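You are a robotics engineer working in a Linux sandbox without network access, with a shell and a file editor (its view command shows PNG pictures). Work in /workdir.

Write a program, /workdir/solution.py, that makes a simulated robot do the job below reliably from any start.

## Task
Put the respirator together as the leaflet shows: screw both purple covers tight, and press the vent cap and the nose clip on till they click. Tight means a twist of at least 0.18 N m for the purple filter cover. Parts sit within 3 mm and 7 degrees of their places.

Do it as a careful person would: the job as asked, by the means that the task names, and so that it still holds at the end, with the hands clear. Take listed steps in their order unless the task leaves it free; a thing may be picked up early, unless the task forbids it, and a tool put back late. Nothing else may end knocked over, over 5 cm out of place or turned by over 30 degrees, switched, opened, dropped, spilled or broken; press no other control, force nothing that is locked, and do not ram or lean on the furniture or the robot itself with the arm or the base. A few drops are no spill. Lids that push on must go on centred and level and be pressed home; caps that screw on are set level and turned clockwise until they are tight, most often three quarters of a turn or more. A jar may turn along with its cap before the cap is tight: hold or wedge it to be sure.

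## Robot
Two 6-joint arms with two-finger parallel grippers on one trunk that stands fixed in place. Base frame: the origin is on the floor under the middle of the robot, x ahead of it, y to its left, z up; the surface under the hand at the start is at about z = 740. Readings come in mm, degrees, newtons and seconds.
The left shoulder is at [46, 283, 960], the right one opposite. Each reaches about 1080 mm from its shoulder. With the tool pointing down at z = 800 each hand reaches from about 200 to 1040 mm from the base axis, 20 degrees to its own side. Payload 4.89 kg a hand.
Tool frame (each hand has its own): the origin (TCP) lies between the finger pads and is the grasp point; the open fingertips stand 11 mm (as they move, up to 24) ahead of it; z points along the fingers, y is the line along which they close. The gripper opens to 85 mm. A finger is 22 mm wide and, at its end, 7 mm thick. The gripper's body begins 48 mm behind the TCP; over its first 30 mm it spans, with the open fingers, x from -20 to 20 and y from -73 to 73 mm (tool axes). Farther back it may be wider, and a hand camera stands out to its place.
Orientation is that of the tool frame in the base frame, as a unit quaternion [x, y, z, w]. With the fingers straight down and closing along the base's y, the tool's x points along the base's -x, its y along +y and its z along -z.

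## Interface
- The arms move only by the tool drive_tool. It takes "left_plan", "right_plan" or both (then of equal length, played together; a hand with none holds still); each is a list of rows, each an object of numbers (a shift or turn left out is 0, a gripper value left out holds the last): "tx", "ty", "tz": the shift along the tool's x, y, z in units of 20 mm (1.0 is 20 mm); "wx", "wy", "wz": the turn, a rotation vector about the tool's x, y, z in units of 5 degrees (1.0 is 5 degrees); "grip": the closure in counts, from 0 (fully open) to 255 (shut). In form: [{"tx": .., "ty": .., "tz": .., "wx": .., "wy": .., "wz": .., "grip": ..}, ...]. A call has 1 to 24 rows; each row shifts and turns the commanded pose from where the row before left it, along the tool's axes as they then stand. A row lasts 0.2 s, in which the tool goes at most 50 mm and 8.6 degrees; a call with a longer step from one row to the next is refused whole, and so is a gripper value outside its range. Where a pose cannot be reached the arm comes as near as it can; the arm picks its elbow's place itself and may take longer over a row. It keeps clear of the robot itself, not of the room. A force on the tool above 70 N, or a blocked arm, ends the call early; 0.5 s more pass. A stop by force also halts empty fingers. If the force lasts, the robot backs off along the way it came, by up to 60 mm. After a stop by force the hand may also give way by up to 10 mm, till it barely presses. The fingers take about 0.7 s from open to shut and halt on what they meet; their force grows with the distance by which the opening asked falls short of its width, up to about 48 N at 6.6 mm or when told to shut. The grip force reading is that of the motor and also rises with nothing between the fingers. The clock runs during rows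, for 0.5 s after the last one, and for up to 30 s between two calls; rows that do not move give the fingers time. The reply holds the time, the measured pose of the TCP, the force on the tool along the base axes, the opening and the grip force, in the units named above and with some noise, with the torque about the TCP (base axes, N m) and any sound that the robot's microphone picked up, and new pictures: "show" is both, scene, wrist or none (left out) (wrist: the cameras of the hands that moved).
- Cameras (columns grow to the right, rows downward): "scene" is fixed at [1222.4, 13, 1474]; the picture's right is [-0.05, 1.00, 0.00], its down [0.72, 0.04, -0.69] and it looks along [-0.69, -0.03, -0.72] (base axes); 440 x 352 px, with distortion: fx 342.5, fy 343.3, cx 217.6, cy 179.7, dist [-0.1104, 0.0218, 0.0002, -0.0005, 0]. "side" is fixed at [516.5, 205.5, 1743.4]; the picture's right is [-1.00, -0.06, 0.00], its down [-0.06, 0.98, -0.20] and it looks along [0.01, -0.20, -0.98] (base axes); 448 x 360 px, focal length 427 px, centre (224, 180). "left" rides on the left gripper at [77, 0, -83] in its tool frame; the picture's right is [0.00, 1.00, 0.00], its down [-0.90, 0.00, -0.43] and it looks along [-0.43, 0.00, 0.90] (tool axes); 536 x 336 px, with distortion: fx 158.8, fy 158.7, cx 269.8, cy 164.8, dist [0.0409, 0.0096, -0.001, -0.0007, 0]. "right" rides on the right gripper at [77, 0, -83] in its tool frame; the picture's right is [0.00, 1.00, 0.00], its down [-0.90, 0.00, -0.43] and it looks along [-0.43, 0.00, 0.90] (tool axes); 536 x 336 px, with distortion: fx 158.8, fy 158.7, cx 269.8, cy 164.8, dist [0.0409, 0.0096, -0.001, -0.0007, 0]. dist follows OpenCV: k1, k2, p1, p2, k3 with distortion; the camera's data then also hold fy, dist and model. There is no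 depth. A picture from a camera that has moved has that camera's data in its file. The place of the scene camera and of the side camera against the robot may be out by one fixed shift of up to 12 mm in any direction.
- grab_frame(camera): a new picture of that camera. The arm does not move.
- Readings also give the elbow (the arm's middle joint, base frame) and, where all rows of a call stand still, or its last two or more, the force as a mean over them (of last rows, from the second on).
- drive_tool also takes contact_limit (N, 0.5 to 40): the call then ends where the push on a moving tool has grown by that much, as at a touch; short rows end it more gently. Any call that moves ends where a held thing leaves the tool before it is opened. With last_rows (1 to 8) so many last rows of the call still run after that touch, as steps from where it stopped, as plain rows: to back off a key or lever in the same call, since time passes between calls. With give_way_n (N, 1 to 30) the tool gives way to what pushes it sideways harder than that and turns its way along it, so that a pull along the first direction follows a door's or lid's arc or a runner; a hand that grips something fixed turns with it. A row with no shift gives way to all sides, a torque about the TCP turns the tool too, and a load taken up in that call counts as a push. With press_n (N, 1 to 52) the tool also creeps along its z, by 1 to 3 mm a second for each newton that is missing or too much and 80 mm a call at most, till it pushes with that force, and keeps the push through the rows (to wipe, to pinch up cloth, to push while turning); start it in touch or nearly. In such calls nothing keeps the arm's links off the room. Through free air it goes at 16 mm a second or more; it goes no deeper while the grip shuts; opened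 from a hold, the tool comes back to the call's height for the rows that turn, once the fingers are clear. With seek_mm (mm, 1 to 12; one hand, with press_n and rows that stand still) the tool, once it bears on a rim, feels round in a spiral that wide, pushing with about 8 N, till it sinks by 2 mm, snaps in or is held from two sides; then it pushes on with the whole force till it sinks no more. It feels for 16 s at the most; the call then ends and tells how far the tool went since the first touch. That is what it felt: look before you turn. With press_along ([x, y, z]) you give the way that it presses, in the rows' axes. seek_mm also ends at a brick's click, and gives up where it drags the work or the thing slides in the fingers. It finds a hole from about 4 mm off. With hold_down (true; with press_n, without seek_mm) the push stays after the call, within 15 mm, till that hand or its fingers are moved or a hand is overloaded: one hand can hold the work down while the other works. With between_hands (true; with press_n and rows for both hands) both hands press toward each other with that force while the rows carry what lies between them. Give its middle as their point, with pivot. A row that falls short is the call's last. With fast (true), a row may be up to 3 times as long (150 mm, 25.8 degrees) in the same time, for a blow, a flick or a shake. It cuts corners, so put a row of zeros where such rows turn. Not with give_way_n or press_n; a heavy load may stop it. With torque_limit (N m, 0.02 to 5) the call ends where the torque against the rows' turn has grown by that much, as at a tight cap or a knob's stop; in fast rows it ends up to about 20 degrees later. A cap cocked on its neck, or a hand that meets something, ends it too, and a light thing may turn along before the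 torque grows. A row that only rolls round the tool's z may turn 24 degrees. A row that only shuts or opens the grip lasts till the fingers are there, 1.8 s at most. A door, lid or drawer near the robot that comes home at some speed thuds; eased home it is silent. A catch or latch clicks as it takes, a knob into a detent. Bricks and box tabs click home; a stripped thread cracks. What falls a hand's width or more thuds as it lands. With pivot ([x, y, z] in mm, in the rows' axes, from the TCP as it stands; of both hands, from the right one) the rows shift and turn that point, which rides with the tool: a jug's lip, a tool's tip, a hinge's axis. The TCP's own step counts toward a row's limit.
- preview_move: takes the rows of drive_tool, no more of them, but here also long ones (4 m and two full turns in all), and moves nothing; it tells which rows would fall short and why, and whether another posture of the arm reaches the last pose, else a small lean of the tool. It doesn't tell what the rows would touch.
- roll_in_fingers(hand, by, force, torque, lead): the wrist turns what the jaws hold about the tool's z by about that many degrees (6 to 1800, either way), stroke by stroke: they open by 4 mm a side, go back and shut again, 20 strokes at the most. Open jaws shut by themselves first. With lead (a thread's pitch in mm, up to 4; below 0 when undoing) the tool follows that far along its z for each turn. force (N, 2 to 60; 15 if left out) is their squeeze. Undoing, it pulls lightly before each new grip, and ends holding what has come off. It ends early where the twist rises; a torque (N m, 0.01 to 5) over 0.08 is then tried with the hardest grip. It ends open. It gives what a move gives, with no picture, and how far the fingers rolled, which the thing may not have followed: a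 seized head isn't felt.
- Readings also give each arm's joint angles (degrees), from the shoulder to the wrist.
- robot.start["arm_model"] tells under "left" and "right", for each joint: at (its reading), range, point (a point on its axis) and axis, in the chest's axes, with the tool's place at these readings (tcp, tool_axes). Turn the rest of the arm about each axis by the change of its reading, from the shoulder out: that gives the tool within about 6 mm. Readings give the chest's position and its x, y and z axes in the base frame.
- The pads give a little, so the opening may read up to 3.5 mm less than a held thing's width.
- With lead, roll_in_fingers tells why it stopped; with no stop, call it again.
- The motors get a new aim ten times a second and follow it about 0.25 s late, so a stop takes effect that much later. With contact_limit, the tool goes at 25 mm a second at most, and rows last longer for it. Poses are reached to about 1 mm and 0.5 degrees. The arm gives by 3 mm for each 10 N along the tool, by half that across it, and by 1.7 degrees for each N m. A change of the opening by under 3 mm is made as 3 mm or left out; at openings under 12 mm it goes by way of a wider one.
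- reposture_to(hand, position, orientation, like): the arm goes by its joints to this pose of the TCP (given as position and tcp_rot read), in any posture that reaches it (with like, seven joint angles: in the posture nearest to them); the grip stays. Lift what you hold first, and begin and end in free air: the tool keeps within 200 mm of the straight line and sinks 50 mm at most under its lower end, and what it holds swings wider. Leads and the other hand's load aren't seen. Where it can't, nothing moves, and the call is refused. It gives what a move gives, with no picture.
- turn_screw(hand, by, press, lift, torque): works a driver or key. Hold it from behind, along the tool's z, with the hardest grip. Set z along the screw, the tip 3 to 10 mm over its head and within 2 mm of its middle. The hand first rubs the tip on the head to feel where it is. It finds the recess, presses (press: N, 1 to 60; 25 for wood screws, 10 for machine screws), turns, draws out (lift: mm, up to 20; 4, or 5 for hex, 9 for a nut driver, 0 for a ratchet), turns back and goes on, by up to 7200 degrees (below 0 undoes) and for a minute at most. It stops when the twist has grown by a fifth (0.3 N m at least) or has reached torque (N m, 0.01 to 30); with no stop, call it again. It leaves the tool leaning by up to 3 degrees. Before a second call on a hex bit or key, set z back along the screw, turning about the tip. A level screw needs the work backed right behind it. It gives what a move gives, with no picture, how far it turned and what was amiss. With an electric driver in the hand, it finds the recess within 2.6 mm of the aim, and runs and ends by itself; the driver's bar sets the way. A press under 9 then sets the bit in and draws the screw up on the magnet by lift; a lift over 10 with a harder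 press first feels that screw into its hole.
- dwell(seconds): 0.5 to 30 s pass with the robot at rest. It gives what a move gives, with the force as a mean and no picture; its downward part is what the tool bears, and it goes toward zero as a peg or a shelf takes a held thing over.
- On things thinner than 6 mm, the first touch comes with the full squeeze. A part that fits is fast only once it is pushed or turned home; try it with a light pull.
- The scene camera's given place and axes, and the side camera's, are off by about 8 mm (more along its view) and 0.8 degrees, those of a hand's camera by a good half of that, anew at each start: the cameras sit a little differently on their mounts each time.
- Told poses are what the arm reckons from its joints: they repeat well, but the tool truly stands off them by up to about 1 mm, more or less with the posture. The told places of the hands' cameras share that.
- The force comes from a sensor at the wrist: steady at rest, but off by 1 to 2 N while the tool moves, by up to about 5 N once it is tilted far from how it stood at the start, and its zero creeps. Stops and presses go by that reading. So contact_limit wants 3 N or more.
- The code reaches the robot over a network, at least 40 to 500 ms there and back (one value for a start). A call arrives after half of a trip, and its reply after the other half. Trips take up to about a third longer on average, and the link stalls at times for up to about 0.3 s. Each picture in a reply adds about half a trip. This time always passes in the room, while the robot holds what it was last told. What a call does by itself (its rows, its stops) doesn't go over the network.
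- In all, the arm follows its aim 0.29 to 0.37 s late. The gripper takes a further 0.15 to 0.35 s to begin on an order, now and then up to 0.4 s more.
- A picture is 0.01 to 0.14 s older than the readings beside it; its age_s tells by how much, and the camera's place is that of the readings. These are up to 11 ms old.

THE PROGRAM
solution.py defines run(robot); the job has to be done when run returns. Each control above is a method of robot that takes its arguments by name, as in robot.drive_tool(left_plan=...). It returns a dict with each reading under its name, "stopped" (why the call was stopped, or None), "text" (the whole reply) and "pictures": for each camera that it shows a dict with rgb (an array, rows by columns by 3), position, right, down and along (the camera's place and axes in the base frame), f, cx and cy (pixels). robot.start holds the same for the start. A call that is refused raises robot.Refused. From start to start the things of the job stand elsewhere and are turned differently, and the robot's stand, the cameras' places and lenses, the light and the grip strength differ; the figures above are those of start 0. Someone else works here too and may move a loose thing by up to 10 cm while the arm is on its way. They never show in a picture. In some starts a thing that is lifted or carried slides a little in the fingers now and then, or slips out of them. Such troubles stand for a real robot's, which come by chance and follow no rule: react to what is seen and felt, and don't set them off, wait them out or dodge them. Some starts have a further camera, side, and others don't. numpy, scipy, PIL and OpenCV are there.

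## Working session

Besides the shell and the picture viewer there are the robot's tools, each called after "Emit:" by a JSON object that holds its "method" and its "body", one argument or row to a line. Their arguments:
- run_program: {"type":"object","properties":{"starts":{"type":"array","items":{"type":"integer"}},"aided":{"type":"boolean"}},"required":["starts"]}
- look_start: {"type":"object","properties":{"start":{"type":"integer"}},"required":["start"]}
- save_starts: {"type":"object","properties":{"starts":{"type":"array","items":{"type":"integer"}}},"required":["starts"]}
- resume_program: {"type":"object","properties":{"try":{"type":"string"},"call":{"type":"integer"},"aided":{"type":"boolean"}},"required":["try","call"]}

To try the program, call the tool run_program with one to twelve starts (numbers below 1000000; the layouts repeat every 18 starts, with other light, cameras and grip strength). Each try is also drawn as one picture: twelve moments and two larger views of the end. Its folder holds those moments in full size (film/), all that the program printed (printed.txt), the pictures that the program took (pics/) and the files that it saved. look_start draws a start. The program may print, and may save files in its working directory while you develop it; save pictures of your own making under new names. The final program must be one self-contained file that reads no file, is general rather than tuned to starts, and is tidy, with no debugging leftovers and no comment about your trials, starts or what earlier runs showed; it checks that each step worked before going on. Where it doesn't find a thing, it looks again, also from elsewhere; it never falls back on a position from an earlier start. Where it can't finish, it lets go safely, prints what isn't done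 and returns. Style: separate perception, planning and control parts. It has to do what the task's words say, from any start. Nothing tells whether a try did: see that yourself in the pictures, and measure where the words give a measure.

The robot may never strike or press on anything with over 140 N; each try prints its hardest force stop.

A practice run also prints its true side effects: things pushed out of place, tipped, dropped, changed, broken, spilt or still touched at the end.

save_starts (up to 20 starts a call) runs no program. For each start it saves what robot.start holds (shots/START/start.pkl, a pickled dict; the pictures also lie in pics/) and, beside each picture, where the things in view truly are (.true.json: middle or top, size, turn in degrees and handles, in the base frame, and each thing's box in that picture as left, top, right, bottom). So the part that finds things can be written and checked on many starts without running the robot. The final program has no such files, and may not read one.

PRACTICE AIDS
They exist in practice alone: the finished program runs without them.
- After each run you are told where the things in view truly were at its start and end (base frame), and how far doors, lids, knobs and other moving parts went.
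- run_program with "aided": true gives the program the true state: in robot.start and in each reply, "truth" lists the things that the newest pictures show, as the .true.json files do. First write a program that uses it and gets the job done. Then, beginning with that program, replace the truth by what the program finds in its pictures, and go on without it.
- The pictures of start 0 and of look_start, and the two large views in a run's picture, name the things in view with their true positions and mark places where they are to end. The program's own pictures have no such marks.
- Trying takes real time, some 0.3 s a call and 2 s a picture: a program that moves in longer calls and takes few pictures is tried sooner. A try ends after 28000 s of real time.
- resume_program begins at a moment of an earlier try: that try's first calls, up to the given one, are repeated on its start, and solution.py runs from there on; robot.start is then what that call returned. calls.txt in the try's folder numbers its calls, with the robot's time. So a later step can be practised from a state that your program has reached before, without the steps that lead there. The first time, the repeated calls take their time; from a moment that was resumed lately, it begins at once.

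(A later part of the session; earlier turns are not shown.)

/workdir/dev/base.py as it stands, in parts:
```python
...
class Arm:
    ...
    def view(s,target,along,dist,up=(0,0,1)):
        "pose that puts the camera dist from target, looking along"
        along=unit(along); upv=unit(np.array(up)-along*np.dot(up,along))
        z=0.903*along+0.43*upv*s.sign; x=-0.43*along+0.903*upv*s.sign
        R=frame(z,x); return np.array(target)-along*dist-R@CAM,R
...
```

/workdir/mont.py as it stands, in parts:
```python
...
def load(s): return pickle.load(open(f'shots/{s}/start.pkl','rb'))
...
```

View /workdir/view/a.png

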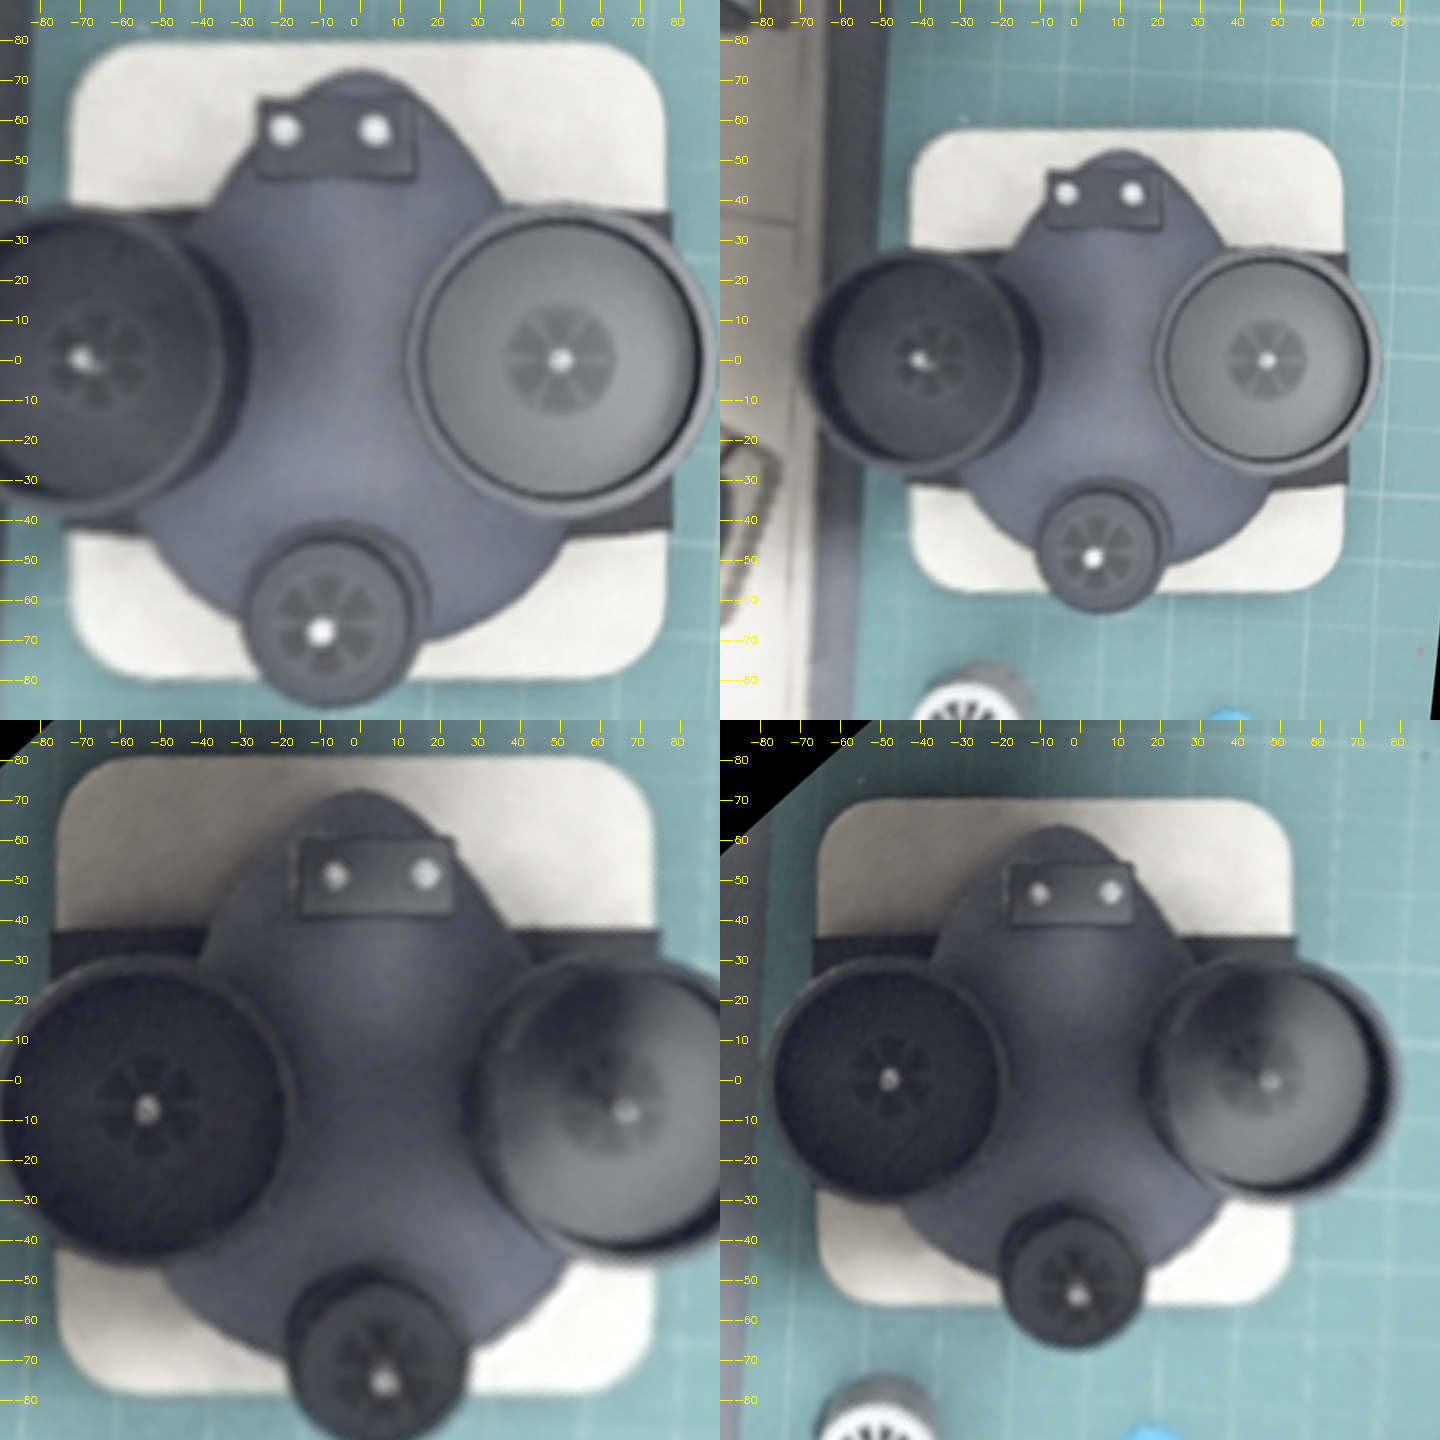

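```bash
cd /workdir; cat > dev/core.py <<'E'
import numpy as np, cv2, pickle
from scipy.spatial.transform import Rotation as Rot
from scipy.optimize import least_squares
UP=np.array([0,0,1.])
def unit(v): v=np.asarray(v,float); return v/np.linalg.norm(v,axis=-1,keepdims=True)
def spin(deg): return Rot.from_rotvec(np.radians(deg)*UP).as_matrix()
class View:
    def __init__(s,pic,mount=None):
        s.pic=pic; s.rgb=pic['rgb'].astype(np.float32); s.soft=cv2.GaussianBlur(s.rgb,(0,0),0.6)
        s.f=np.array([pic['f'],pic.get('fy',pic['f'])]); s.c=np.array([pic['cx'],pic['cy']]); s.dist=np.array(pic.get('dist',np.zeros(5)),float)
        s.set_mount(np.zeros(6) if mount is None else mount)
    def set_mount(s,m):
        C=np.column_stack([s.pic['right'],s.pic['down'],s.pic['along']]); u,_,vt=np.linalg.svd(C); C=u@vt
        s.eye=s.pic['position']+C@m[:3]; s.axes=C@Rot.from_rotvec(np.radians(m[3:6])).as_matrix()
    def project(s,P):
        d=(np.asarray(P,float)-s.eye)@s.axes; z=np.maximum(d[...,2],1e-3); x=d[...,0]/z; y=d[...,1]/z
        k1,k2,p1,p2,k3=s.dist; r2=np.minimum(x*x+y*y,5); g=1+r2*(k1+r2*(k2+r2*k3))
        return np.stack([x*g+2*p1*x*y+p2*(r2+2*x*x),y*g+p1*(r2+2*y*y)+2*p2*x*y],-1)*s.f+s.c
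    def rays(s,uv):
        K=np.array([[s.f[0],0,s.c[0]],[0,s.f[1],s.c[1]],[0,0,1]])
        n=cv2.undistortPoints(np.array(uv,float).reshape(-1,1,2),K,s.dist).reshape(-1,2)
        return np.c_[n,np.ones(len(n))]@s.axes.T
    def sample(s,uv):
        uv=uv.astype(np.float32); return cv2.remap(s.soft,uv[...,0],uv[...,1],cv2.INTER_CUBIC,borderMode=cv2.BORDER_CONSTANT,borderValue=(np.nan,)*3)
def circle(r,z,n=72,inward=False):
    a=np.linspace(0,2*np.pi,n,endpoint=False); d=np.c_[np.cos(a),np.sin(a),np.zeros(n)]
    return d*r+[0,0,z],(-d if inward else d)
def rounded(w,h,r,z,step=3.):
    P=[];N=[]
    for k in range(4):
        a,b=(w/2,h/2) if k%2==0 else (h/2,w/2); R=spin(90*k)
        n=max(1,int(round(2*(b-r)/step))); t=((np.arange(n)+.5)/n*2-1)*(b-r)
        P.append(np.c_[np.full(n,a),t,np.full(n,z)]@R.T); N.append(np.tile([1,0,0],(n,1))@R.T)
        n=max(2,int(round(r*np.pi/2/step))); t=(np.arange(n)+.5)/n*np.pi/2; d=np.c_[np.cos(t),np.sin(t),np.zeros(n)]
        P.append((d*r+[a-r,b-r,z])@R.T); N.append(d@R.T)
    return np.vstack(P),np.vstack(N)
def find_edges(view,P,N,axis,judge,reach):
    "for outline points P with outward normals N: the pixel of the edge, the normal in the picture, weight"
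    uv=view.project(P); T=np.cross(axis,N); t=unit(view.project(P+.1*T)-uv); n=np.c_[t[:,1],-t[:,0]]
    n*=np.sign(((view.project(P+.1*N)-uv)*n).sum(1))[:,None]
    s=np.arange(-reach-3,reach+3.01,.5); prof=view.sample(uv[:,None]+s[None,:,None]*n[:,None])
    inner,outer=prof[:,:-8],prof[:,8:]
    grad=np.abs(((prof[:,3:-5]-prof[:,5:-3])*unit(inner-outer+1e-6)).sum(2))
    good=np.nan_to_num(judge(inner,outer)); grad=np.nan_to_num(grad); s=s[4:-4]
    peak=np.zeros_like(grad,bool); peak[:,1:-1]=(grad[:,1:-1]>=grad[:,:-2])&(grad[:,1:-1]>grad[:,2:])
    score=peak*np.sqrt(grad)*np.clip(good,0,1)*np.exp(-.5*(s/reach)**2)*(grad>2)
    k=np.clip(score.argmax(1),1,len(s)-2); i=np.arange(len(k)); a,b,c=grad[i,k-1],grad[i,k],grad[i,k+1]
    off=s[k]+.25*(a-c)/np.minimum(a-2*b+c,-1e-6)
    w=np.clip(good[i,k],0,1)*(score[i,k]>0)*np.minimum(1,b/8)
    return uv+np.clip(off,-reach-1,reach+1)[:,None]*n,n,w
def teal(c): return (c[...,1]-c[...,0])/(c[...,1]+c[...,0]+20)
def lum(c): return c.mean(-1)
def plate_judge(i,o): return np.minimum((teal(o)-teal(i)-0.04)/0.04,(lum(i)/(lum(o)+1)-0.75)/0.15)
def L(f): return pickle.load(open(f,'rb'))
def gam(im,g=0.6): return (255*(np.clip(im,0,255)/255.)**g).astype(np.uint8)
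def up(im,k): return cv2.resize(im,None,fx=k,fy=k,interpolation=cv2.INTER_CUBIC)
def draw(view,sets,k=3,g=0.7):
    im=gam(up(view.rgb[...,::-1],k),g).copy()
    for uv,col in sets:
        for p in uv:
            if np.all(np.abs(p)<2000): cv2.circle(im,tuple(int(v) for v in np.round(((p+.5)*k-.5)*16)),16,col,-1,cv2.LINE_AA,4)
    return im
E
cat > t.py <<'E'
import sys; sys.path.insert(0,'dev')
from core import *
import glob
V=[View(L(f'runs/004_start0/m_{i:02d}.pkl')['pic']) for i in range(18)]
x=np.r_[643,-133,771,138.4,-1.2,-2.9,2.7,-0.5,0.02,-0.37,150,160,18]
def model(x): 
    P,N=rounded(150,160,18,0); 
    c=np.clip(P[:,:2],[-57,-62],[57,62]); P=P.copy(); P[:,:2]=c*[(x[10]/2-x[12])/57,(x[11]/2-x[12])/62]+N[:,:2]*x[12]
    R=spin(x[3]); return P@R.T+x[:3],N@R.T
for reach in [5,3,2,2]:
    P,N=model(x); E=[]
    for v in V:
        v.set_mount(x[4:10]); q,n,w=find_edges(v,P,N,UP,plate_judge,reach); w=w*(((v.eye-P)*N).sum(1)<-3); E.append((q,n,w))
    def res(x):
        P,N=model(x); r=[]
        for v,(q,n,w) in zip(V,E):
            v.set_mount(x[4:10]); r.append((((v.project(P)-q)*n).sum(1)*w)[w>0])
        return np.r_[np.concatenate(r),(x[6]-2.7)*5]
    s=least_squares(res,x,loss='cauchy',f_scale=0.4); x=s.x; print(x.round(2),len(s.fun),np.median(abs(s.fun)))
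P,N=model(x)
for v,(q,n,w) in zip(V,E):
    v.set_mount(x[4:10])
    def r1(d): return ((((v.project((P-x[:3])@spin(d[3]).T+x[:3]+d[:3]))-q)*n).sum(1)*w)[w>0]
    s=least_squares(r1,np.zeros(4),loss='cauchy',f_scale=0.3); print(s.x.round(2),(w>0).sum(),np.median(abs(s.fun)).round(3))
cv2.imwrite('view/a.png',np.vstack([np.hstack([draw(V[i],[(E[i][0][E[i][2]>0.3],(0,0,255))],4)[:800,700:1450] for i in r]) for r in ([3,13],[6,10])]))
pickle.dump(x,open('dev/cal1.pkl','wb'))
E
time python3 t.py
```

```text
[ 6.4213e+02 -1.3210e+02  7.5218e+02  1.3790e+02 -4.1000e-01 -7.6900e+00
  1.3780e+01 -7.4000e-01 -3.4000e-01  2.1000e-01  1.4918e+02  1.5929e+02
  2.0560e+01] 2396 0.1549074724278619
[ 6.4213e+02 -1.3210e+02  7.5115e+02  1.3781e+02 -3.2000e-01 -7.9300e+00
  1.4730e+01 -6.9000e-01 -3.8000e-01  2.9000e-01  1.4934e+02  1.5934e+02
  2.0380e+01] 2264 0.12343367825438153
[ 6.4214e+02 -1.3210e+02  7.5156e+02  1.3780e+02 -3.0000e-01 -7.7500e+00
  1.4320e+01 -6.9000e-01 -3.9000e-01  2.9000e-01  1.4936e+02  1.5937e+02
  2.0370e+01] 2243 0.12008934828520922
[ 6.4214e+02 -1.3210e+02  7.5141e+02  1.3783e+02 -3.4000e-01 -7.8200e+00
  1.4480e+01 -7.0000e-01 -3.7000e-01  2.7000e-01  1.4934e+02  1.5935e+02
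  2.0370e+01] 2246 0.12110040109031686
[-0.   -0.01 -0.09 -0.01] 120 0.078
[-0.06  0.24 -0.14  0.02] 130 0.089
[-0.1   0.08 -0.29 -0.04] 124 0.066
[-0.03 -0.02 -0.18 -0.02] 135 0.058
[-0.15 -0.02 -0.1  -0.01] 119 0.113
[-0.16 -0.06 -0.09 -0.05] 136 0.103
[-0.01  0.06  0.04  0.04] 118 0.092
[-0.09  0.04  0.1   0.  ] 135 0.091
[ 0.21 -0.02 -0.05 -0.04] 124 0.075
[ 0.21  0.14 -0.28 -0.04] 135 0.075
[ 0.09 -0.29  0.18 -0.1 ] 109 0.104
[ 0.03 -0.14  0.07  0.  ] 125 0.089
[ 0.08 -0.    0.33 -0.02] 119 0.11
[ 0.16 -0.07  0.29 -0.09] 129 0.081
[-0.14  0.05 -0.09  0.  ] 125 0.134
[0.01 0.04 0.15 0.05] 132 0.119
[ 0.19  0.14  0.09 -0.12] 108 0.1
[-0.13 -0.15  0.39 -0.02] 122 0.08
real	0m2.187s
user	0m2.568s
sys	0m0.418s
```

```bash
cd /workdir; cat > t.py <<'E'
import sys; sys.path.insert(0,'dev')
from core import *
x=L('dev/cal1.pkl'); tz=np.array([0,-0.43,0.903]); t=x[4:7]@tz; d=765-x[2]; x[4:7]-=tz*d; x[2]=765; print(x.round(2),t-d)
pickle.dump(x,open('dev/cal2.pkl','wb'))
V=[View(L(f'runs/004_start0/m_{i:02d}.pkl')['pic'],x[4:10]) for i in range(18)]
R=spin(x[3]); o=np.r_[x[:2],749]
def fitc(q,judge,vis,name,inward=False,show=[]):
    for reach in [2.5,1.5,1.5]:
        def model(q):
            P,N=circle(q[3],q[2]); return (P+[q[0],q[1],0])@R.T+o,N@R.T
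        P,N=model(q); E=[]
        for v in V:
            e,n,w=find_edges(v,P,N,UP,judge,reach); E.append((e,n,w*vis(((v.eye-P)*N).sum(1))))
        def res(q):
            P,N=model(q); return np.concatenate([(((v.project(P)-e)*n).sum(1)*w)[w>0] for v,(e,n,w) in zip(V,E)])
        s=least_squares(res,q,loss='cauchy',f_scale=0.2); q=s.x
    print(name,q.round(2),len(s.fun),np.median(abs(s.fun)).round(3))
anyj=lambda i,o:np.abs(lum(i)-lum(o))/15
for sx in(1,-1):
    fitc(np.array([46*sx,0,80,30.]),lambda i,o:(lum(o)-lum(i)-20)/20,lambda d:d<-3,'outer')
    fitc(np.array([46*sx,0,80,27.]),lambda i,o:(lum(o)-lum(i))/10,lambda d:d<-3,'inner')
    fitc(np.array([46*sx,0,66,27.]),lambda i,o:(lum(i)-lum(o))/10,lambda d:d<-15,'floor')
    fitc(np.array([46*sx,0,66,10.]),lambda i,o:(lum(o)-lum(i))/10,lambda d:d<1000,'floor spokes')
    fitc(np.array([46*sx,0,73,2.]),lambda i,o:(lum(i)-lum(o))/20,lambda d:d<1000,'pin')
    fitc(np.array([9*sx,46,65,2.5]),lambda i,o:(lum(i)-lum(o))/20,lambda d:d<1000,'nose pin')
fitc(np.array([0,-51,68,16.]),lambda i,o:(lum(i)-lum(o))/10,lambda d:d>10,'vent near')
fitc(np.array([0,-51,68,16.]),lambda i,o:(lum(o)-lum(i)-20)/10,lambda d:d<-30,'vent far')
fitc(np.array([0,-51,68,10.]),lambda i,o:(lum(o)-lum(i))/10,lambda d:d<1000,'vent spokes')
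fitc(np.array([0,-51,74,2.]),lambda i,o:(lum(i)-lum(o))/20,lambda d:d<1000,'vent pin')
def rect(v,z,c,w,h,res):
    a=(np.arange(int(w/res))+.5)*res-w/2; b=(np.arange(int(h/res))+.5)*res-h/2
    Q=np.stack(np.broadcast_arrays(a[None]+c[0],c[1]-b[:,None],z+0*a[None]),-1)@R.T+o
    return np.nan_to_num(v.sample(v.project(Q)))
out=[]
for z,c,w in[(60,(0,46),50),(65,(0,46),50),(68,(0,-51),50),(66,(46,0),70),(80,(46,0),70),(80,(-46,0),70)]:
    im=np.mean([np.log(rect(v,z,c,w,w,w/480)+10) for v in V],0); im=(im-im.min())/(np.percentile(im,97)-im.min())*255; im=np.clip(im,0,255).astype(np.uint8)[...,::-1].copy()
    for k in range(-30,31,5):
        X=int(240+k*480/w); cv2.line(im,(X,236),(X,244),(0,255,255)); cv2.line(im,(236,X),(244,X),(0,255,255))
    out.append(im)
cv2.imwrite('view/a.png',np.vstack([np.hstack(out[:3]),np.hstack(out[3:])]))
E
time python3 t.py
```

```text
[ 6.4214e+02 -1.3210e+02  7.6500e+02  1.3783e+02 -3.4000e-01 -1.9800e+00
  2.2100e+00 -7.0000e-01 -3.7000e-01  2.7000e-01  1.4934e+02  1.5935e+02
  2.0370e+01] 2.85086296329186
outer [ 4.605e+01 -2.000e-02  7.559e+01  2.930e+01] 576 0.253
inner [45.62 -0.11 77.33 26.43] 904 0.25
floor [ 4.586e+01 -2.000e-02  6.574e+01  2.637e+01] 848 0.185
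floor spokes [ 4.647e+01 -4.000e-02  6.258e+01  1.083e+01] 1208 0.268
pin [ 4.581e+01 -3.000e-02  7.140e+01  1.880e+00] 1296 0.175
nose pin [ 9.02 46.01 63.31  2.46] 1290 0.167
outer [-4.599e+01 -5.000e-02  7.640e+01  2.884e+01] 619 0.25
inner [-45.89   0.15  79.3   26.09] 849 0.464
floor [-4.646e+01 -2.000e-02  6.505e+01  2.615e+01] 561 0.106
floor spokes [-4.623e+01 -3.000e-02  6.483e+01  9.640e+00] 941 0.065
pin [-4.607e+01  2.000e-02  7.075e+01  2.080e+00] 1293 0.228
nose pin [-9.16 46.05 63.15  2.51] 1296 0.196
vent near [ -0.16 -51.96  63.63  14.94] 435 0.157
vent far [ -0.16 -51.93  61.6   18.95] 524 0.155
vent spokes [ -0.09 -51.89  67.25   9.8 ] 1205 0.159
vent pin [ -0.09 -51.9   72.74   2.12] 1296 0.188Traceback (most recent call last):
  File "/workdir/t.py", line 40, in <module>
    cv2.imwrite('view/a.png',np.vstack([np.hstack(out[:3]),np.hstack(out[3:])]))
                             ~~~~~~~~~^^^^^^^^^^^^^^^^^^^^^^^^^^^^^^^^^^^^^^^^^
    return _nx.concatenate(arrs, 0, dtype=dtype, casting=casting)
           ~~~~~~~~~~~~~~~^^^^^^^^^^^^^^^^^^^^^^^^^^^^^^^^^^^^^^^
ValueError: all the input array dimensions except for the concatenation axis must match exactly, but along dimension 1, the array at index 0 has size 1440 and the array at index 1 has size 1437

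real	0m5.197s
user	0m4.566s
sys	0m1.168s
```

View /workdir/view/a.png

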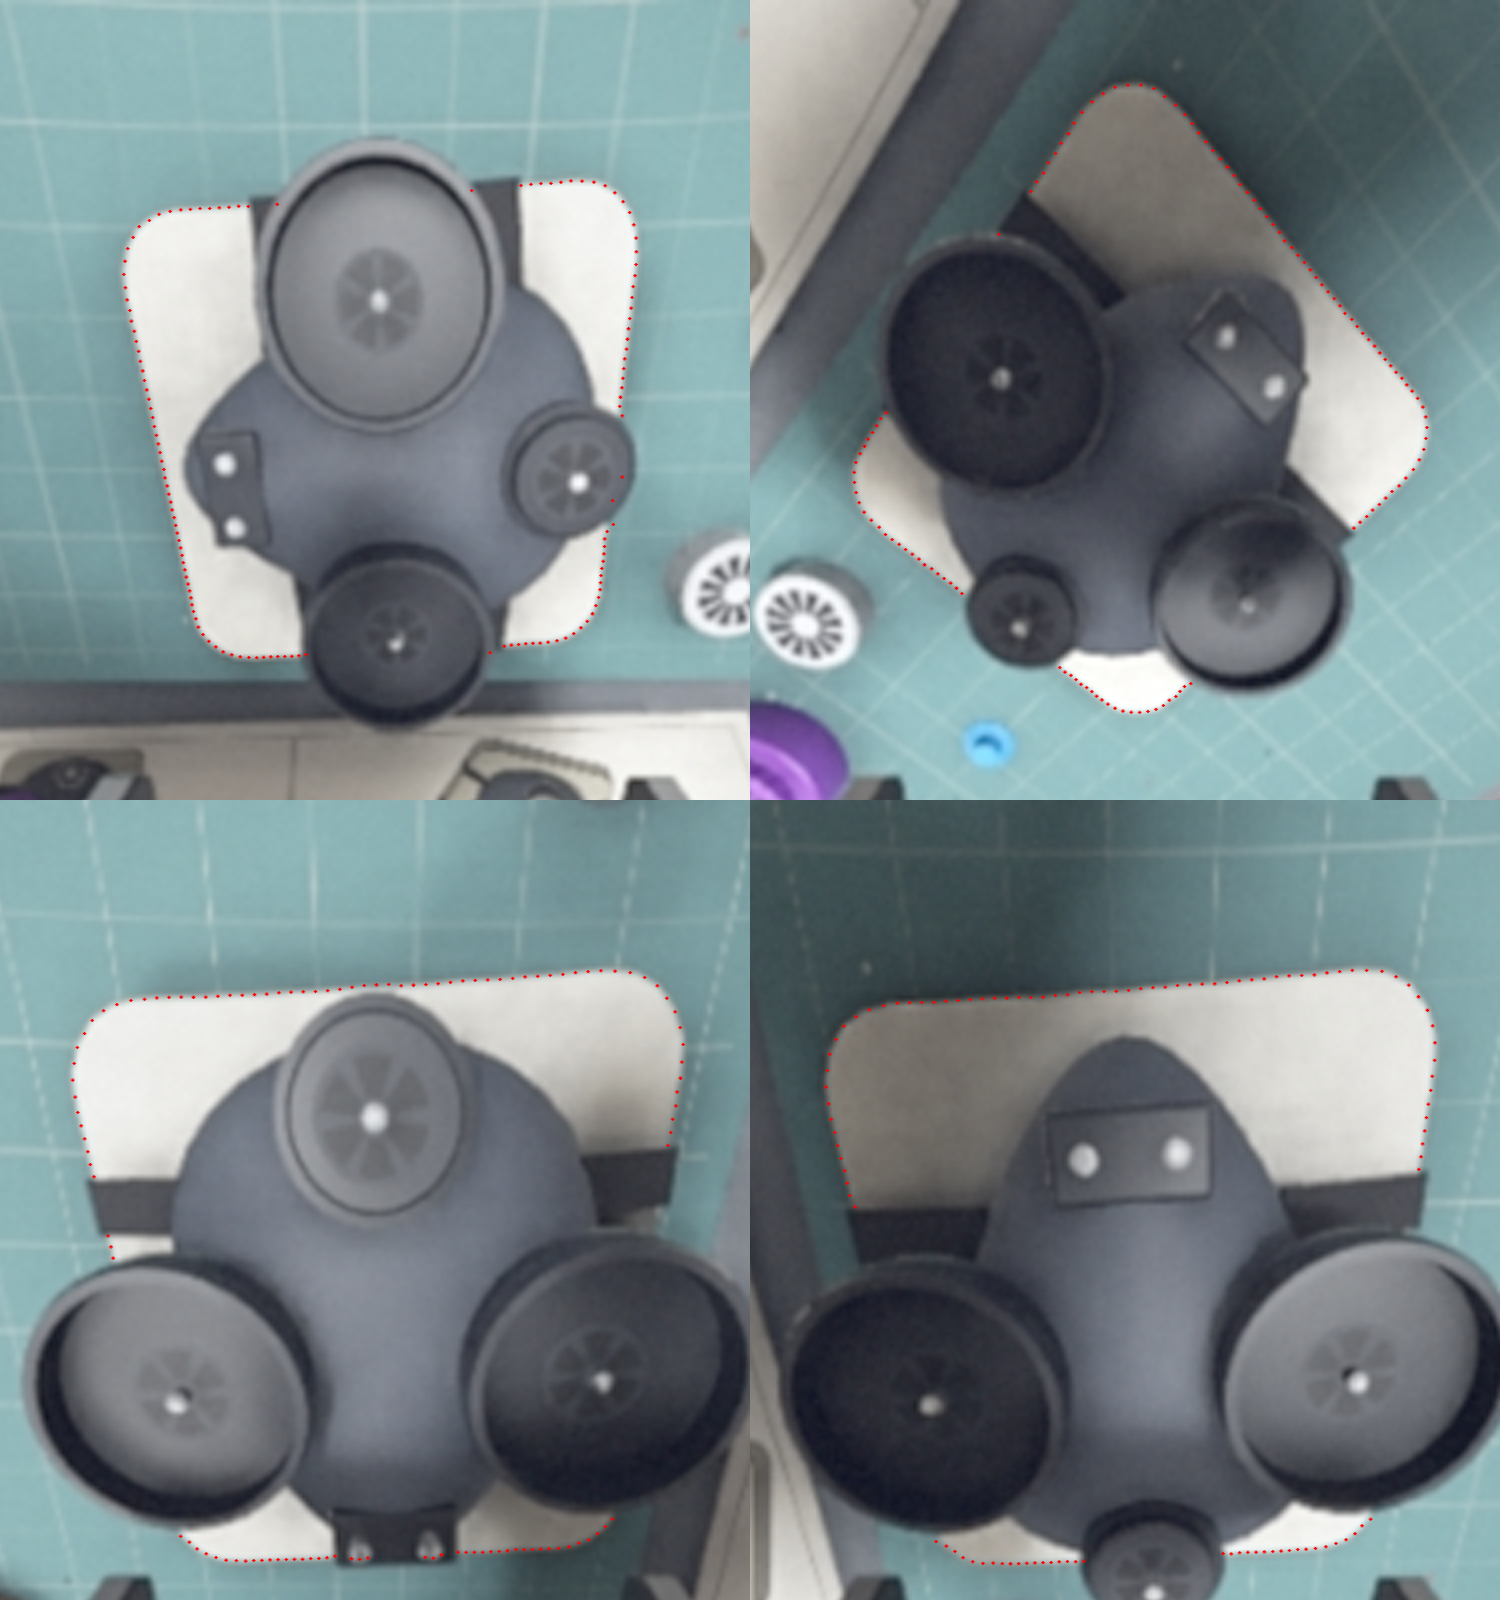

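```bash
cd /workdir; cat > dev/arm2.py <<'E'
def down(yaw):
    a=np.radians(yaw); x=np.array([np.cos(a),np.sin(a),0]); z=-UP; return np.column_stack([x,np.cross(z,x),z])
CAM=np.array([77,0,-83.])
def tip(w): return np.interp(w,[0,11,18.4,32.4,45.4,58.3,72.4,85.3],[24.1,24.3,24.2,23.4,21.9,19.3,15.6,11.0])
def counts(w): return float(np.interp(w,[0,4.3,11.2,18.4,32.4,45.4,58.3,72.4,85.3],[252,240,220,200,160,120,80,40,0]))
class Arm:
    def __init__(s,robot,hand,mount=None):
        s.r=robot; s.h=hand; s.last=robot.start; s.aim=s.pose(); s.mount=mount; s.n=0
    def pose(s): return np.array(s.last[s.h+'_position'],float),Rot.from_quat(s.last[s.h+'_tcp_rot']).as_matrix()
    def F(s): return np.array(s.last[s.h+'_ft_force'])
    def w(s): return s.last[s.h+'_gripper_width']
    def say(s,t):
        extra=[l for l in s.last['text'].split('\n') if not l.startswith(('time','left','right','chest'))]
        print(f"{t}: t={s.last['time']} p={s.last[s.h+'_position']} F={s.last[s.h+'_ft_force']} M={s.last[s.h+'_moment']} w={s.w()} g={s.last[s.h+'_grip_force']}",' | '.join(extra))
    def go(s,p,R=None,step=45,turn=8,say=None,**k):
        p0,R0=s.aim; p=np.array(p,float); R=R0 if R is None else R
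        rv=Rot.from_matrix(R0.T@R).as_rotvec()
        n=max(1,int(np.ceil(max(np.linalg.norm(p-p0)/step,np.degrees(np.linalg.norm(rv))/turn))))
        rows=[]; Q=R0; dR=Rot.from_rotvec(rv/n).as_matrix(); w=np.degrees(rv/n)/5
        for i in range(n):
            t=Q.T@(p-p0)/n/20; rows.append(dict(zip(('tx','ty','tz','wx','wy','wz'),map(float,np.r_[t,w])))); Q=Q@dR
        for i in range(0,n,24):
            s.last=s.r.drive_tool(**{s.h+'_plan':rows[i:i+24]},**k)
            if s.last['stopped']: break
        q,Q=s.pose()
        if s.last['stopped'] or 'press_n' in k:
            d=unit(p-p0) if np.linalg.norm(p-p0)>1 else Q[:,2]; s.aim=(p0+d*((q-p0)@d),R if np.linalg.norm(rv)<0.02 else Q)
        elif abs(s.F()[2])<3:
            g=1 if np.linalg.norm(q-p)>1.5 else 0.3; e=Rot.from_matrix(R.T@Q).as_rotvec()
            s.aim=(p+g*(q-p),R@Rot.from_rotvec(e*(1 if np.linalg.norm(e)>0.017 else .3)).as_matrix())
        else: s.aim=(p,R)
        if say: s.say(f'{say} err {np.round(q-p,1)}')
        return s.last
    def rel(s,d,**k): return s.go(s.aim[0]+d,**k)
    def grip(s,w,say='grip'):
        s.last=s.r.drive_tool(**{s.h+'_plan':[dict(grip=255 if w<=0 else counts(w))]}); s.say(say)
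    def wait(s,say=None,t=0.5):
        s.last=s.r.dwell(seconds=t)
        if say: s.say(say)
    def look(s,name):
        s.wait(); r=s.r.grab_frame(camera=s.h); pic=r['pictures'][s.h]; s.truth=r.get('truth')
        pickle.dump(dict(pic=pic,pose=s.pose(),w=s.w(),truth=s.truth),open(name+'.pkl','wb')); return View(pic,s.mount)
def fit(views,P,N,pose,judge,free=(0,1),reaches=(5,2.5,1.5),far_only=False):
    x=np.array(pose,float); free=list(free)
    def place(x): R=spin(x[3]); return P@R.T+x[:3],N@R.T
    for reach in reaches:
        Q,M=place(x); E=[find_edges(v,Q,M,UP,judge,reach) for v in views]
        if far_only: E=[(e,n,w*(((v.eye-Q)*M).sum(1)<-3)) for v,(e,n,w) in zip(views,E)]
        def res(d):
            y=x.copy(); y[free]+=d; Q,_=place(y); return np.concatenate([(((v.project(Q)-e)*n).sum(1)*w)[w>0] for v,(e,n,w) in zip(views,E)]+[d*0.01])
        s=least_squares(res,np.zeros(len(free)),loss='cauchy',f_scale=0.2*reach); x[free]+=s.x
    print('   fit',x.round(2),len(s.fun),'of',len(P),np.median(abs(s.fun)).round(2))
    return x
def chroma(f): return lambda i,o:(f(i)-f(o))/0.1
S=lambda c:c.sum(-1)+30
PART=dict(valve=(circle(12,1.7,36),chroma(lambda c:(c[...,2]-c[...,1])/S(c)*2),11),
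 ring=(circle(25.5,13),chroma(lambda c:(c[...,0]-c[...,2])/S(c)),13),
 disc=(circle(23,13),chroma(lambda c:np.log(c[...,0]+10)/3),13),
 cart=(circle(26,26),chroma(lambda c:-2*teal(c)),26),
 vent=(circle(19.3,19.5),chroma(lambda c:-2*teal(c)),21),
 cover=(circle(33,31),chroma(lambda c:(c[...,0]+c[...,2]-2*c[...,1])/S(c)),41),
 clip=(rounded(40,20,5,12,2),chroma(lambda c:(c[...,0]-c[...,2])/S(c)),12))
E
cat > dev/e4.py <<'E'
MOUNT=np.array([-.34,-1.98,2.21,-.70,-.37,.27])
NAMES=dict(valve='valve',ring='ring',disc='white',cart='cartridge',vent='vent',cover='cover',clip='clip')
def pick(A,kind,near,width,tipz,squeeze,tag,yaw=None):
    (P,N),judge,h=PART[kind]; yaw=135 if yaw is None else yaw; R=down(yaw)
    A.go(np.r_[A.aim[0][:2],910]); A.go(np.r_[near,910]-R[:,0]*70,R); A.grip(width+22); A.go(np.r_[near,880]-R[:,0]*70,R)
    v=A.look(tag+'_top'); t=min((t for t in A.truth if NAMES[kind] in t['name']),key=lambda t:np.hypot(*(np.array(t['centre'][:2])-near)))
    print(t['centre'],t['yaw']); x=fit([v],P,N,np.r_[t['centre'][:2],749,t['yaw']],judge,(0,1,3) if kind=='clip' else (0,1))
    if kind=='clip': R=down(x[3])
    A.go(np.r_[x[:2],880],R); A.go(np.r_[x[:2],749+tipz+tip(width)+8],R); A.go(np.r_[x[:2],749+tipz+tip(width)],R,step=5,say='at part')
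    A.look(tag+'_open'); A.grip(width-squeeze if squeeze<20 else 0); A.wait('held'); A.look(tag+'_shut'); z=A.pose()[0][2]-749; off=R.T@np.r_[x[:2]-A.pose()[0][:2],0]; off[1]=0
    A.go(np.r_[x[:2],930],step=30,say='lifted')
    return z,off
def mask(A,tag,R):
    A.go(np.r_[643,-133,930]-R[:,0]*70,R); v=A.look(tag+'_mask')
    return fit([v],*rounded(149.4,159.4,20.4,16),[642,-132,749,138],plate_judge,(0,1,3),far_only=True)
def seat(m,xy): return m[:2]+(spin(m[3])@np.r_[xy,0])[:2]
def above(A,xy,z,off,R,tag):
    p=np.r_[xy,z]-R@off; A.go(np.r_[p[:2],930],R); A.go(p+[0,0,5],R); A.go(p,R,step=3,say='above'); A.look(tag+'_above'); return p
def done(A,m,tag):
    A.go(np.r_[A.aim[0][:2],900],step=20,say='clear'); A.go(np.r_[m[:2],880]-A.aim[1][:,0]*60); A.look(tag+'_done'); print([(t['name'],t['centre'],t['tilt'],t['foot_top_z']) for t in A.truth if t['centre'][2]>780 and t['name']!='leaflet'])
def run(robot):
    A=Arm(robot,'right',MOUNT); B=Arm(robot,'left'); B.go([400,550,1150]); R=down(135)
    for tag,near,xy,zs in[('v1',[504,35],(46,0),66),('v2',[712,-4],(0,-52),68)]:
        z,off=pick(A,'valve',np.array(near),12,3.5,2,tag); m=mask(A,tag,R); p=above(A,seat(m,xy),749+zs+12+z,off,R,tag)
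        A.go(p-[0,0,16],R,step=1,contact_limit=4,say='insert'); print('   bottom at',A.pose()[0][2]-z-749); A.wait('rest'); A.look(tag+'_in'); A.grip(20); done(A,m,tag)
    tag='r1'; z,off=pick(A,'ring',np.array([437,-112]),51,10,2,tag); m=mask(A,tag,R); p=above(A,seat(m,(46,0)),749+80+6+z-8,off,R,tag)
    A.go(p-[0,0,12],R,step=1,contact_limit=4,say='insert'); print('   bottom at',A.pose()[0][2]-z+8-749); A.wait('rest'); A.look(tag+'_in'); A.rel([0,0,.7]); A.grip(58); done(A,m,tag)
    tag='vent'; z,off=pick(A,'vent',np.array([773,-73]),39,9,30,tag); m=mask(A,tag,R); R=down(m[3]-90); p=above(A,seat(m,(0,-52)),749+68+15+z,off,R,tag)
    A.go(p-[0,0,24],R,step=1,contact_limit=4,say='insert'); print('   bottom at',A.pose()[0][2]-z-749); A.wait('rest'); A.look(tag+'_in')
    for i in range(8): A.rel([0,0,-1.5],say='push'); print('   bottom at',A.pose()[0][2]-z-749)
    A.rel([0,0,10],say='ease'); A.grip(50); done(A,m,tag)
    tag='clip'; R=down(135); z,off=pick(A,'clip',np.array([426,-339]),20,3,30,tag); m=mask(A,tag,R); R=down(m[3]); p=above(A,seat(m,(0,46)),749+72+z,off,R,tag)
    A.go(p-[0,0,18],R,step=1,contact_limit=4,say='insert'); print('   bottom at',A.pose()[0][2]-z-749); A.wait('rest'); A.look(tag+'_in')
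    for i in range(8): A.rel([0,0,-1.5],say='push'); print('   bottom at',A.pose()[0][2]-z-749)
    A.rel([0,0,10],say='ease'); A.grip(28); done(A,m,tag)
E
cat dev/core.py dev/arm2.py dev/e4.py > solution.py
```

```text
(no output)
```

Emit:
{"method": "run_program", "body": {
  "starts": [0],
  "aided": true
}}

```text
start 0: the program ran to its end; ended at 243 s after 185 calls; force stops 0; side effects: none; picture: runs/006_start0/film.png
truly, at the start (base frame, mm): respirator mask middle [643.0, -133.0, 789.0], turned 138.0 degrees; blue valve disc middle [897.0, 109.0, 754.0], turned 109.0 degrees; blue valve disc middle [504.0, 35.0, 754.0], turned 28.0 degrees; blue valve disc middle [712.0, -4.0, 754.0], turned -107.0 degrees; orange sealing ring middle [649.0, 100.0, 759.0], turned -135.0 degrees; grey filter cartridge middle [806.0, 201.0, 762.0], turned -36.0 degrees; white filter disc middle [745.0, 139.0, 759.0], turned -135.0 degrees; orange sealing ring middle [437.0, -112.0, 759.0], turned -135.0 degrees; grey filter cartridge middle [340.0, -170.0, 762.0], turned 132.0 degrees; white filter disc middle [398.0, -207.0, 759.0], turned -135.0 degrees; purple filter cover middle [813.0, 6.0, 769.0], turned 67.0 degrees; purple filter cover middle [489.0, -278.0, 769.0], turned -147.0 degrees; silver vent cap middle [773.0, -73.0, 759.0], turned 140.0 degrees; yellow nose clip middle [426.0, -339.0, 755.0], turned 155.0 degrees; leaflet middle [770.0, -317.0, 873.0], turned -133.0 degrees; teal project board middle [610.0, -73.0, 748.0], turned -135.0 degrees
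truly, at the end (base frame, mm): respirator mask middle [644.0, -133.0, 789.0], turned 138.0 degrees; blue valve disc middle [897.0, 109.0, 754.0], turned 109.0 degrees; blue valve disc middle [609.0, -102.0, 822.0], turned 27.0 degrees; blue valve disc middle [678.0, -94.0, 824.0], turned -112.0 degrees; orange sealing ring middle [649.0, 100.0, 759.0], turned -135.0 degrees; grey filter cartridge middle [806.0, 201.0, 762.0], turned -36.0 degrees; white filter disc middle [745.0, 139.0, 759.0], turned -135.0 degrees; orange sealing ring middle [437.0, -112.0, 759.0], turned -135.0 degrees; grey filter cartridge middle [340.0, -170.0, 762.0], turned 132.0 degrees; white filter disc middle [398.0, -207.0, 759.0], turned -135.0 degrees; purple filter cover middle [813.0, 6.0, 769.0], turned 67.0 degrees; purple filter cover middle [489.0, -278.0, 769.0], turned -147.0 degrees; silver vent cap middle [678.0, -94.0, 824.0], turned 53.0 degrees; yellow nose clip middle [613.0, -167.0, 818.0], turned 138.0 degrees; leaflet middle [770.0, -317.0, 873.0], turned -133.0 degrees; teal project board middle [610.0, -73.0, 748.0], turned -135.0 degrees
2 
lifted err [-0.8 -0.2  0.4]: t=210.6 p=[424.9, -338.2, 930.4] F=[-1.1, 0.3, -0.8] M=[-0.05, -0.15, -0.03] w=20.2 g=47.5 
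   fit [ 642.33 -132.01  749.    137.9 ] 133 of 196 0.07
above err [ 0.7  0.4 -0.9]: t=220.7 p=[612.3, -165.8, 846.7] F=[-0.4, 0.1, 0.7] M=[-0.02, -0.06, 0.0] w=20.2 g=48.0 
insert err [ 0.3  0.2 12.6]: t=224.6 p=[611.9, -166.0, 842.2] F=[-0.6, -0.2, 1.1] M=[0.01, -0.09, 0.0] w=20.2 g=48.1 stopped in row 8 (right hand): the force on the tool changed by as much as was asked; the commanded pose now lies on the row's line, as far along as the tool got
   bottom at 66.60000000000002
rest: t=225.8 p=[611.9, -166.0, 842.2] F=[-0.5, 0.0, 0.2] M=[-0.04, -0.07, 0.0] w=20.2 g=47.8 
push err [ 0.4 -0.1  0.5]: t=228.5 p=[612.1, -166.2, 841.2] F=[-0.3, 0.1, 0.4] M=[-0.03, -0.03, 0.0] w=20.2 g=47.8 
   bottom at 65.60000000000002
push err [0.4 0.1 0.4]: t=229.7 p=[612.2, -166.1, 839.8] F=[-0.5, 0.3, 0.6] M=[-0.06, -0.07, -0.01] w=20.2 g=47.8 
   bottom at 64.19999999999993
push err [0.3 0.2 0.6]: t=230.8 p=[612.3, -165.9, 838.6] F=[-0.5, 0.6, 2.9] M=[-0.13, -0.05, -0.01] w=20.2 g=47.6 
   bottom at 63.0
push err [0.3 0.2 1.9]: t=231.9 p=[612.4, -165.9, 838.6] F=[-1.1, 0.5, 5.2] M=[-0.16, -0.01, 0.0] w=20.2 g=47.3 
   bottom at 63.0
push err [0.4 0.2 3.3]: t=233.0 p=[612.5, -165.9, 838.5] F=[-2.3, -0.1, 9.4] M=[-0.19, 0.05, 0.01] w=20.2 g=47.4 
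   bottom at 62.89999999999998
push err [0.5 0.1 4.8]: t=234.1 p=[612.6, -166.0, 838.5] F=[-3.2, -0.3, 12.1] M=[-0.18, 0.01, 0.02] w=20.2 g=47.8 
   bottom at 62.89999999999998
push err [ 0.6 -0.   6.3]: t=235.3 p=[612.7, -166.1, 838.5] F=[-4.0, -0.7, 16.5] M=[-0.21, 0.09, 0.03] w=20.2 g=47.8 
   bottom at 62.89999999999998
push err [ 0.6 -0.1  7.8]: t=236.4 p=[612.7, -166.2, 838.5] F=[-1.8, -0.5, 18.4] M=[-0.18, 0.04, 0.01] w=20.2 g=48.1 
   bottom at 62.89999999999998
ease err [-0.3 -0.1 -0.3]: t=237.6 p=[611.8, -166.2, 840.4] F=[-0.9, 0.7, 0.2] M=[-0.1, -0.13, -0.03] w=20.2 g=47.5 
grip: t=238.9 p=[611.8, -166.2, 840.6] F=[-0.9, 0.7, 0.0] M=[-0.1, -0.13, -0.02] w=27.4 g=0.1 
clear err [-0.3  0.6 -0.4]: t=240.4 p=[611.7, -165.5, 899.6] F=[-0.4, 0.5, -0.5] M=[-0.06, -0.06, -0.03] w=27.4 g=0.1 
[('respirator mask', [644.0, -133.0, 789.0], 0, [749.0, 829.0]), ('blue valve disc', [609.0, -102.0, 822.0], 0, [817.0, 828.0]), ('blue valve disc', [678.0, -94.0, 824.0], 0, [819.0, 830.0]), ('silver vent cap', [678.0, -94.0, 824.0], 0, [813.0, 834.0]), ('yellow nose clip', [613.0, -167.0, 818.0], 0, [812.0, 824.0])]
```

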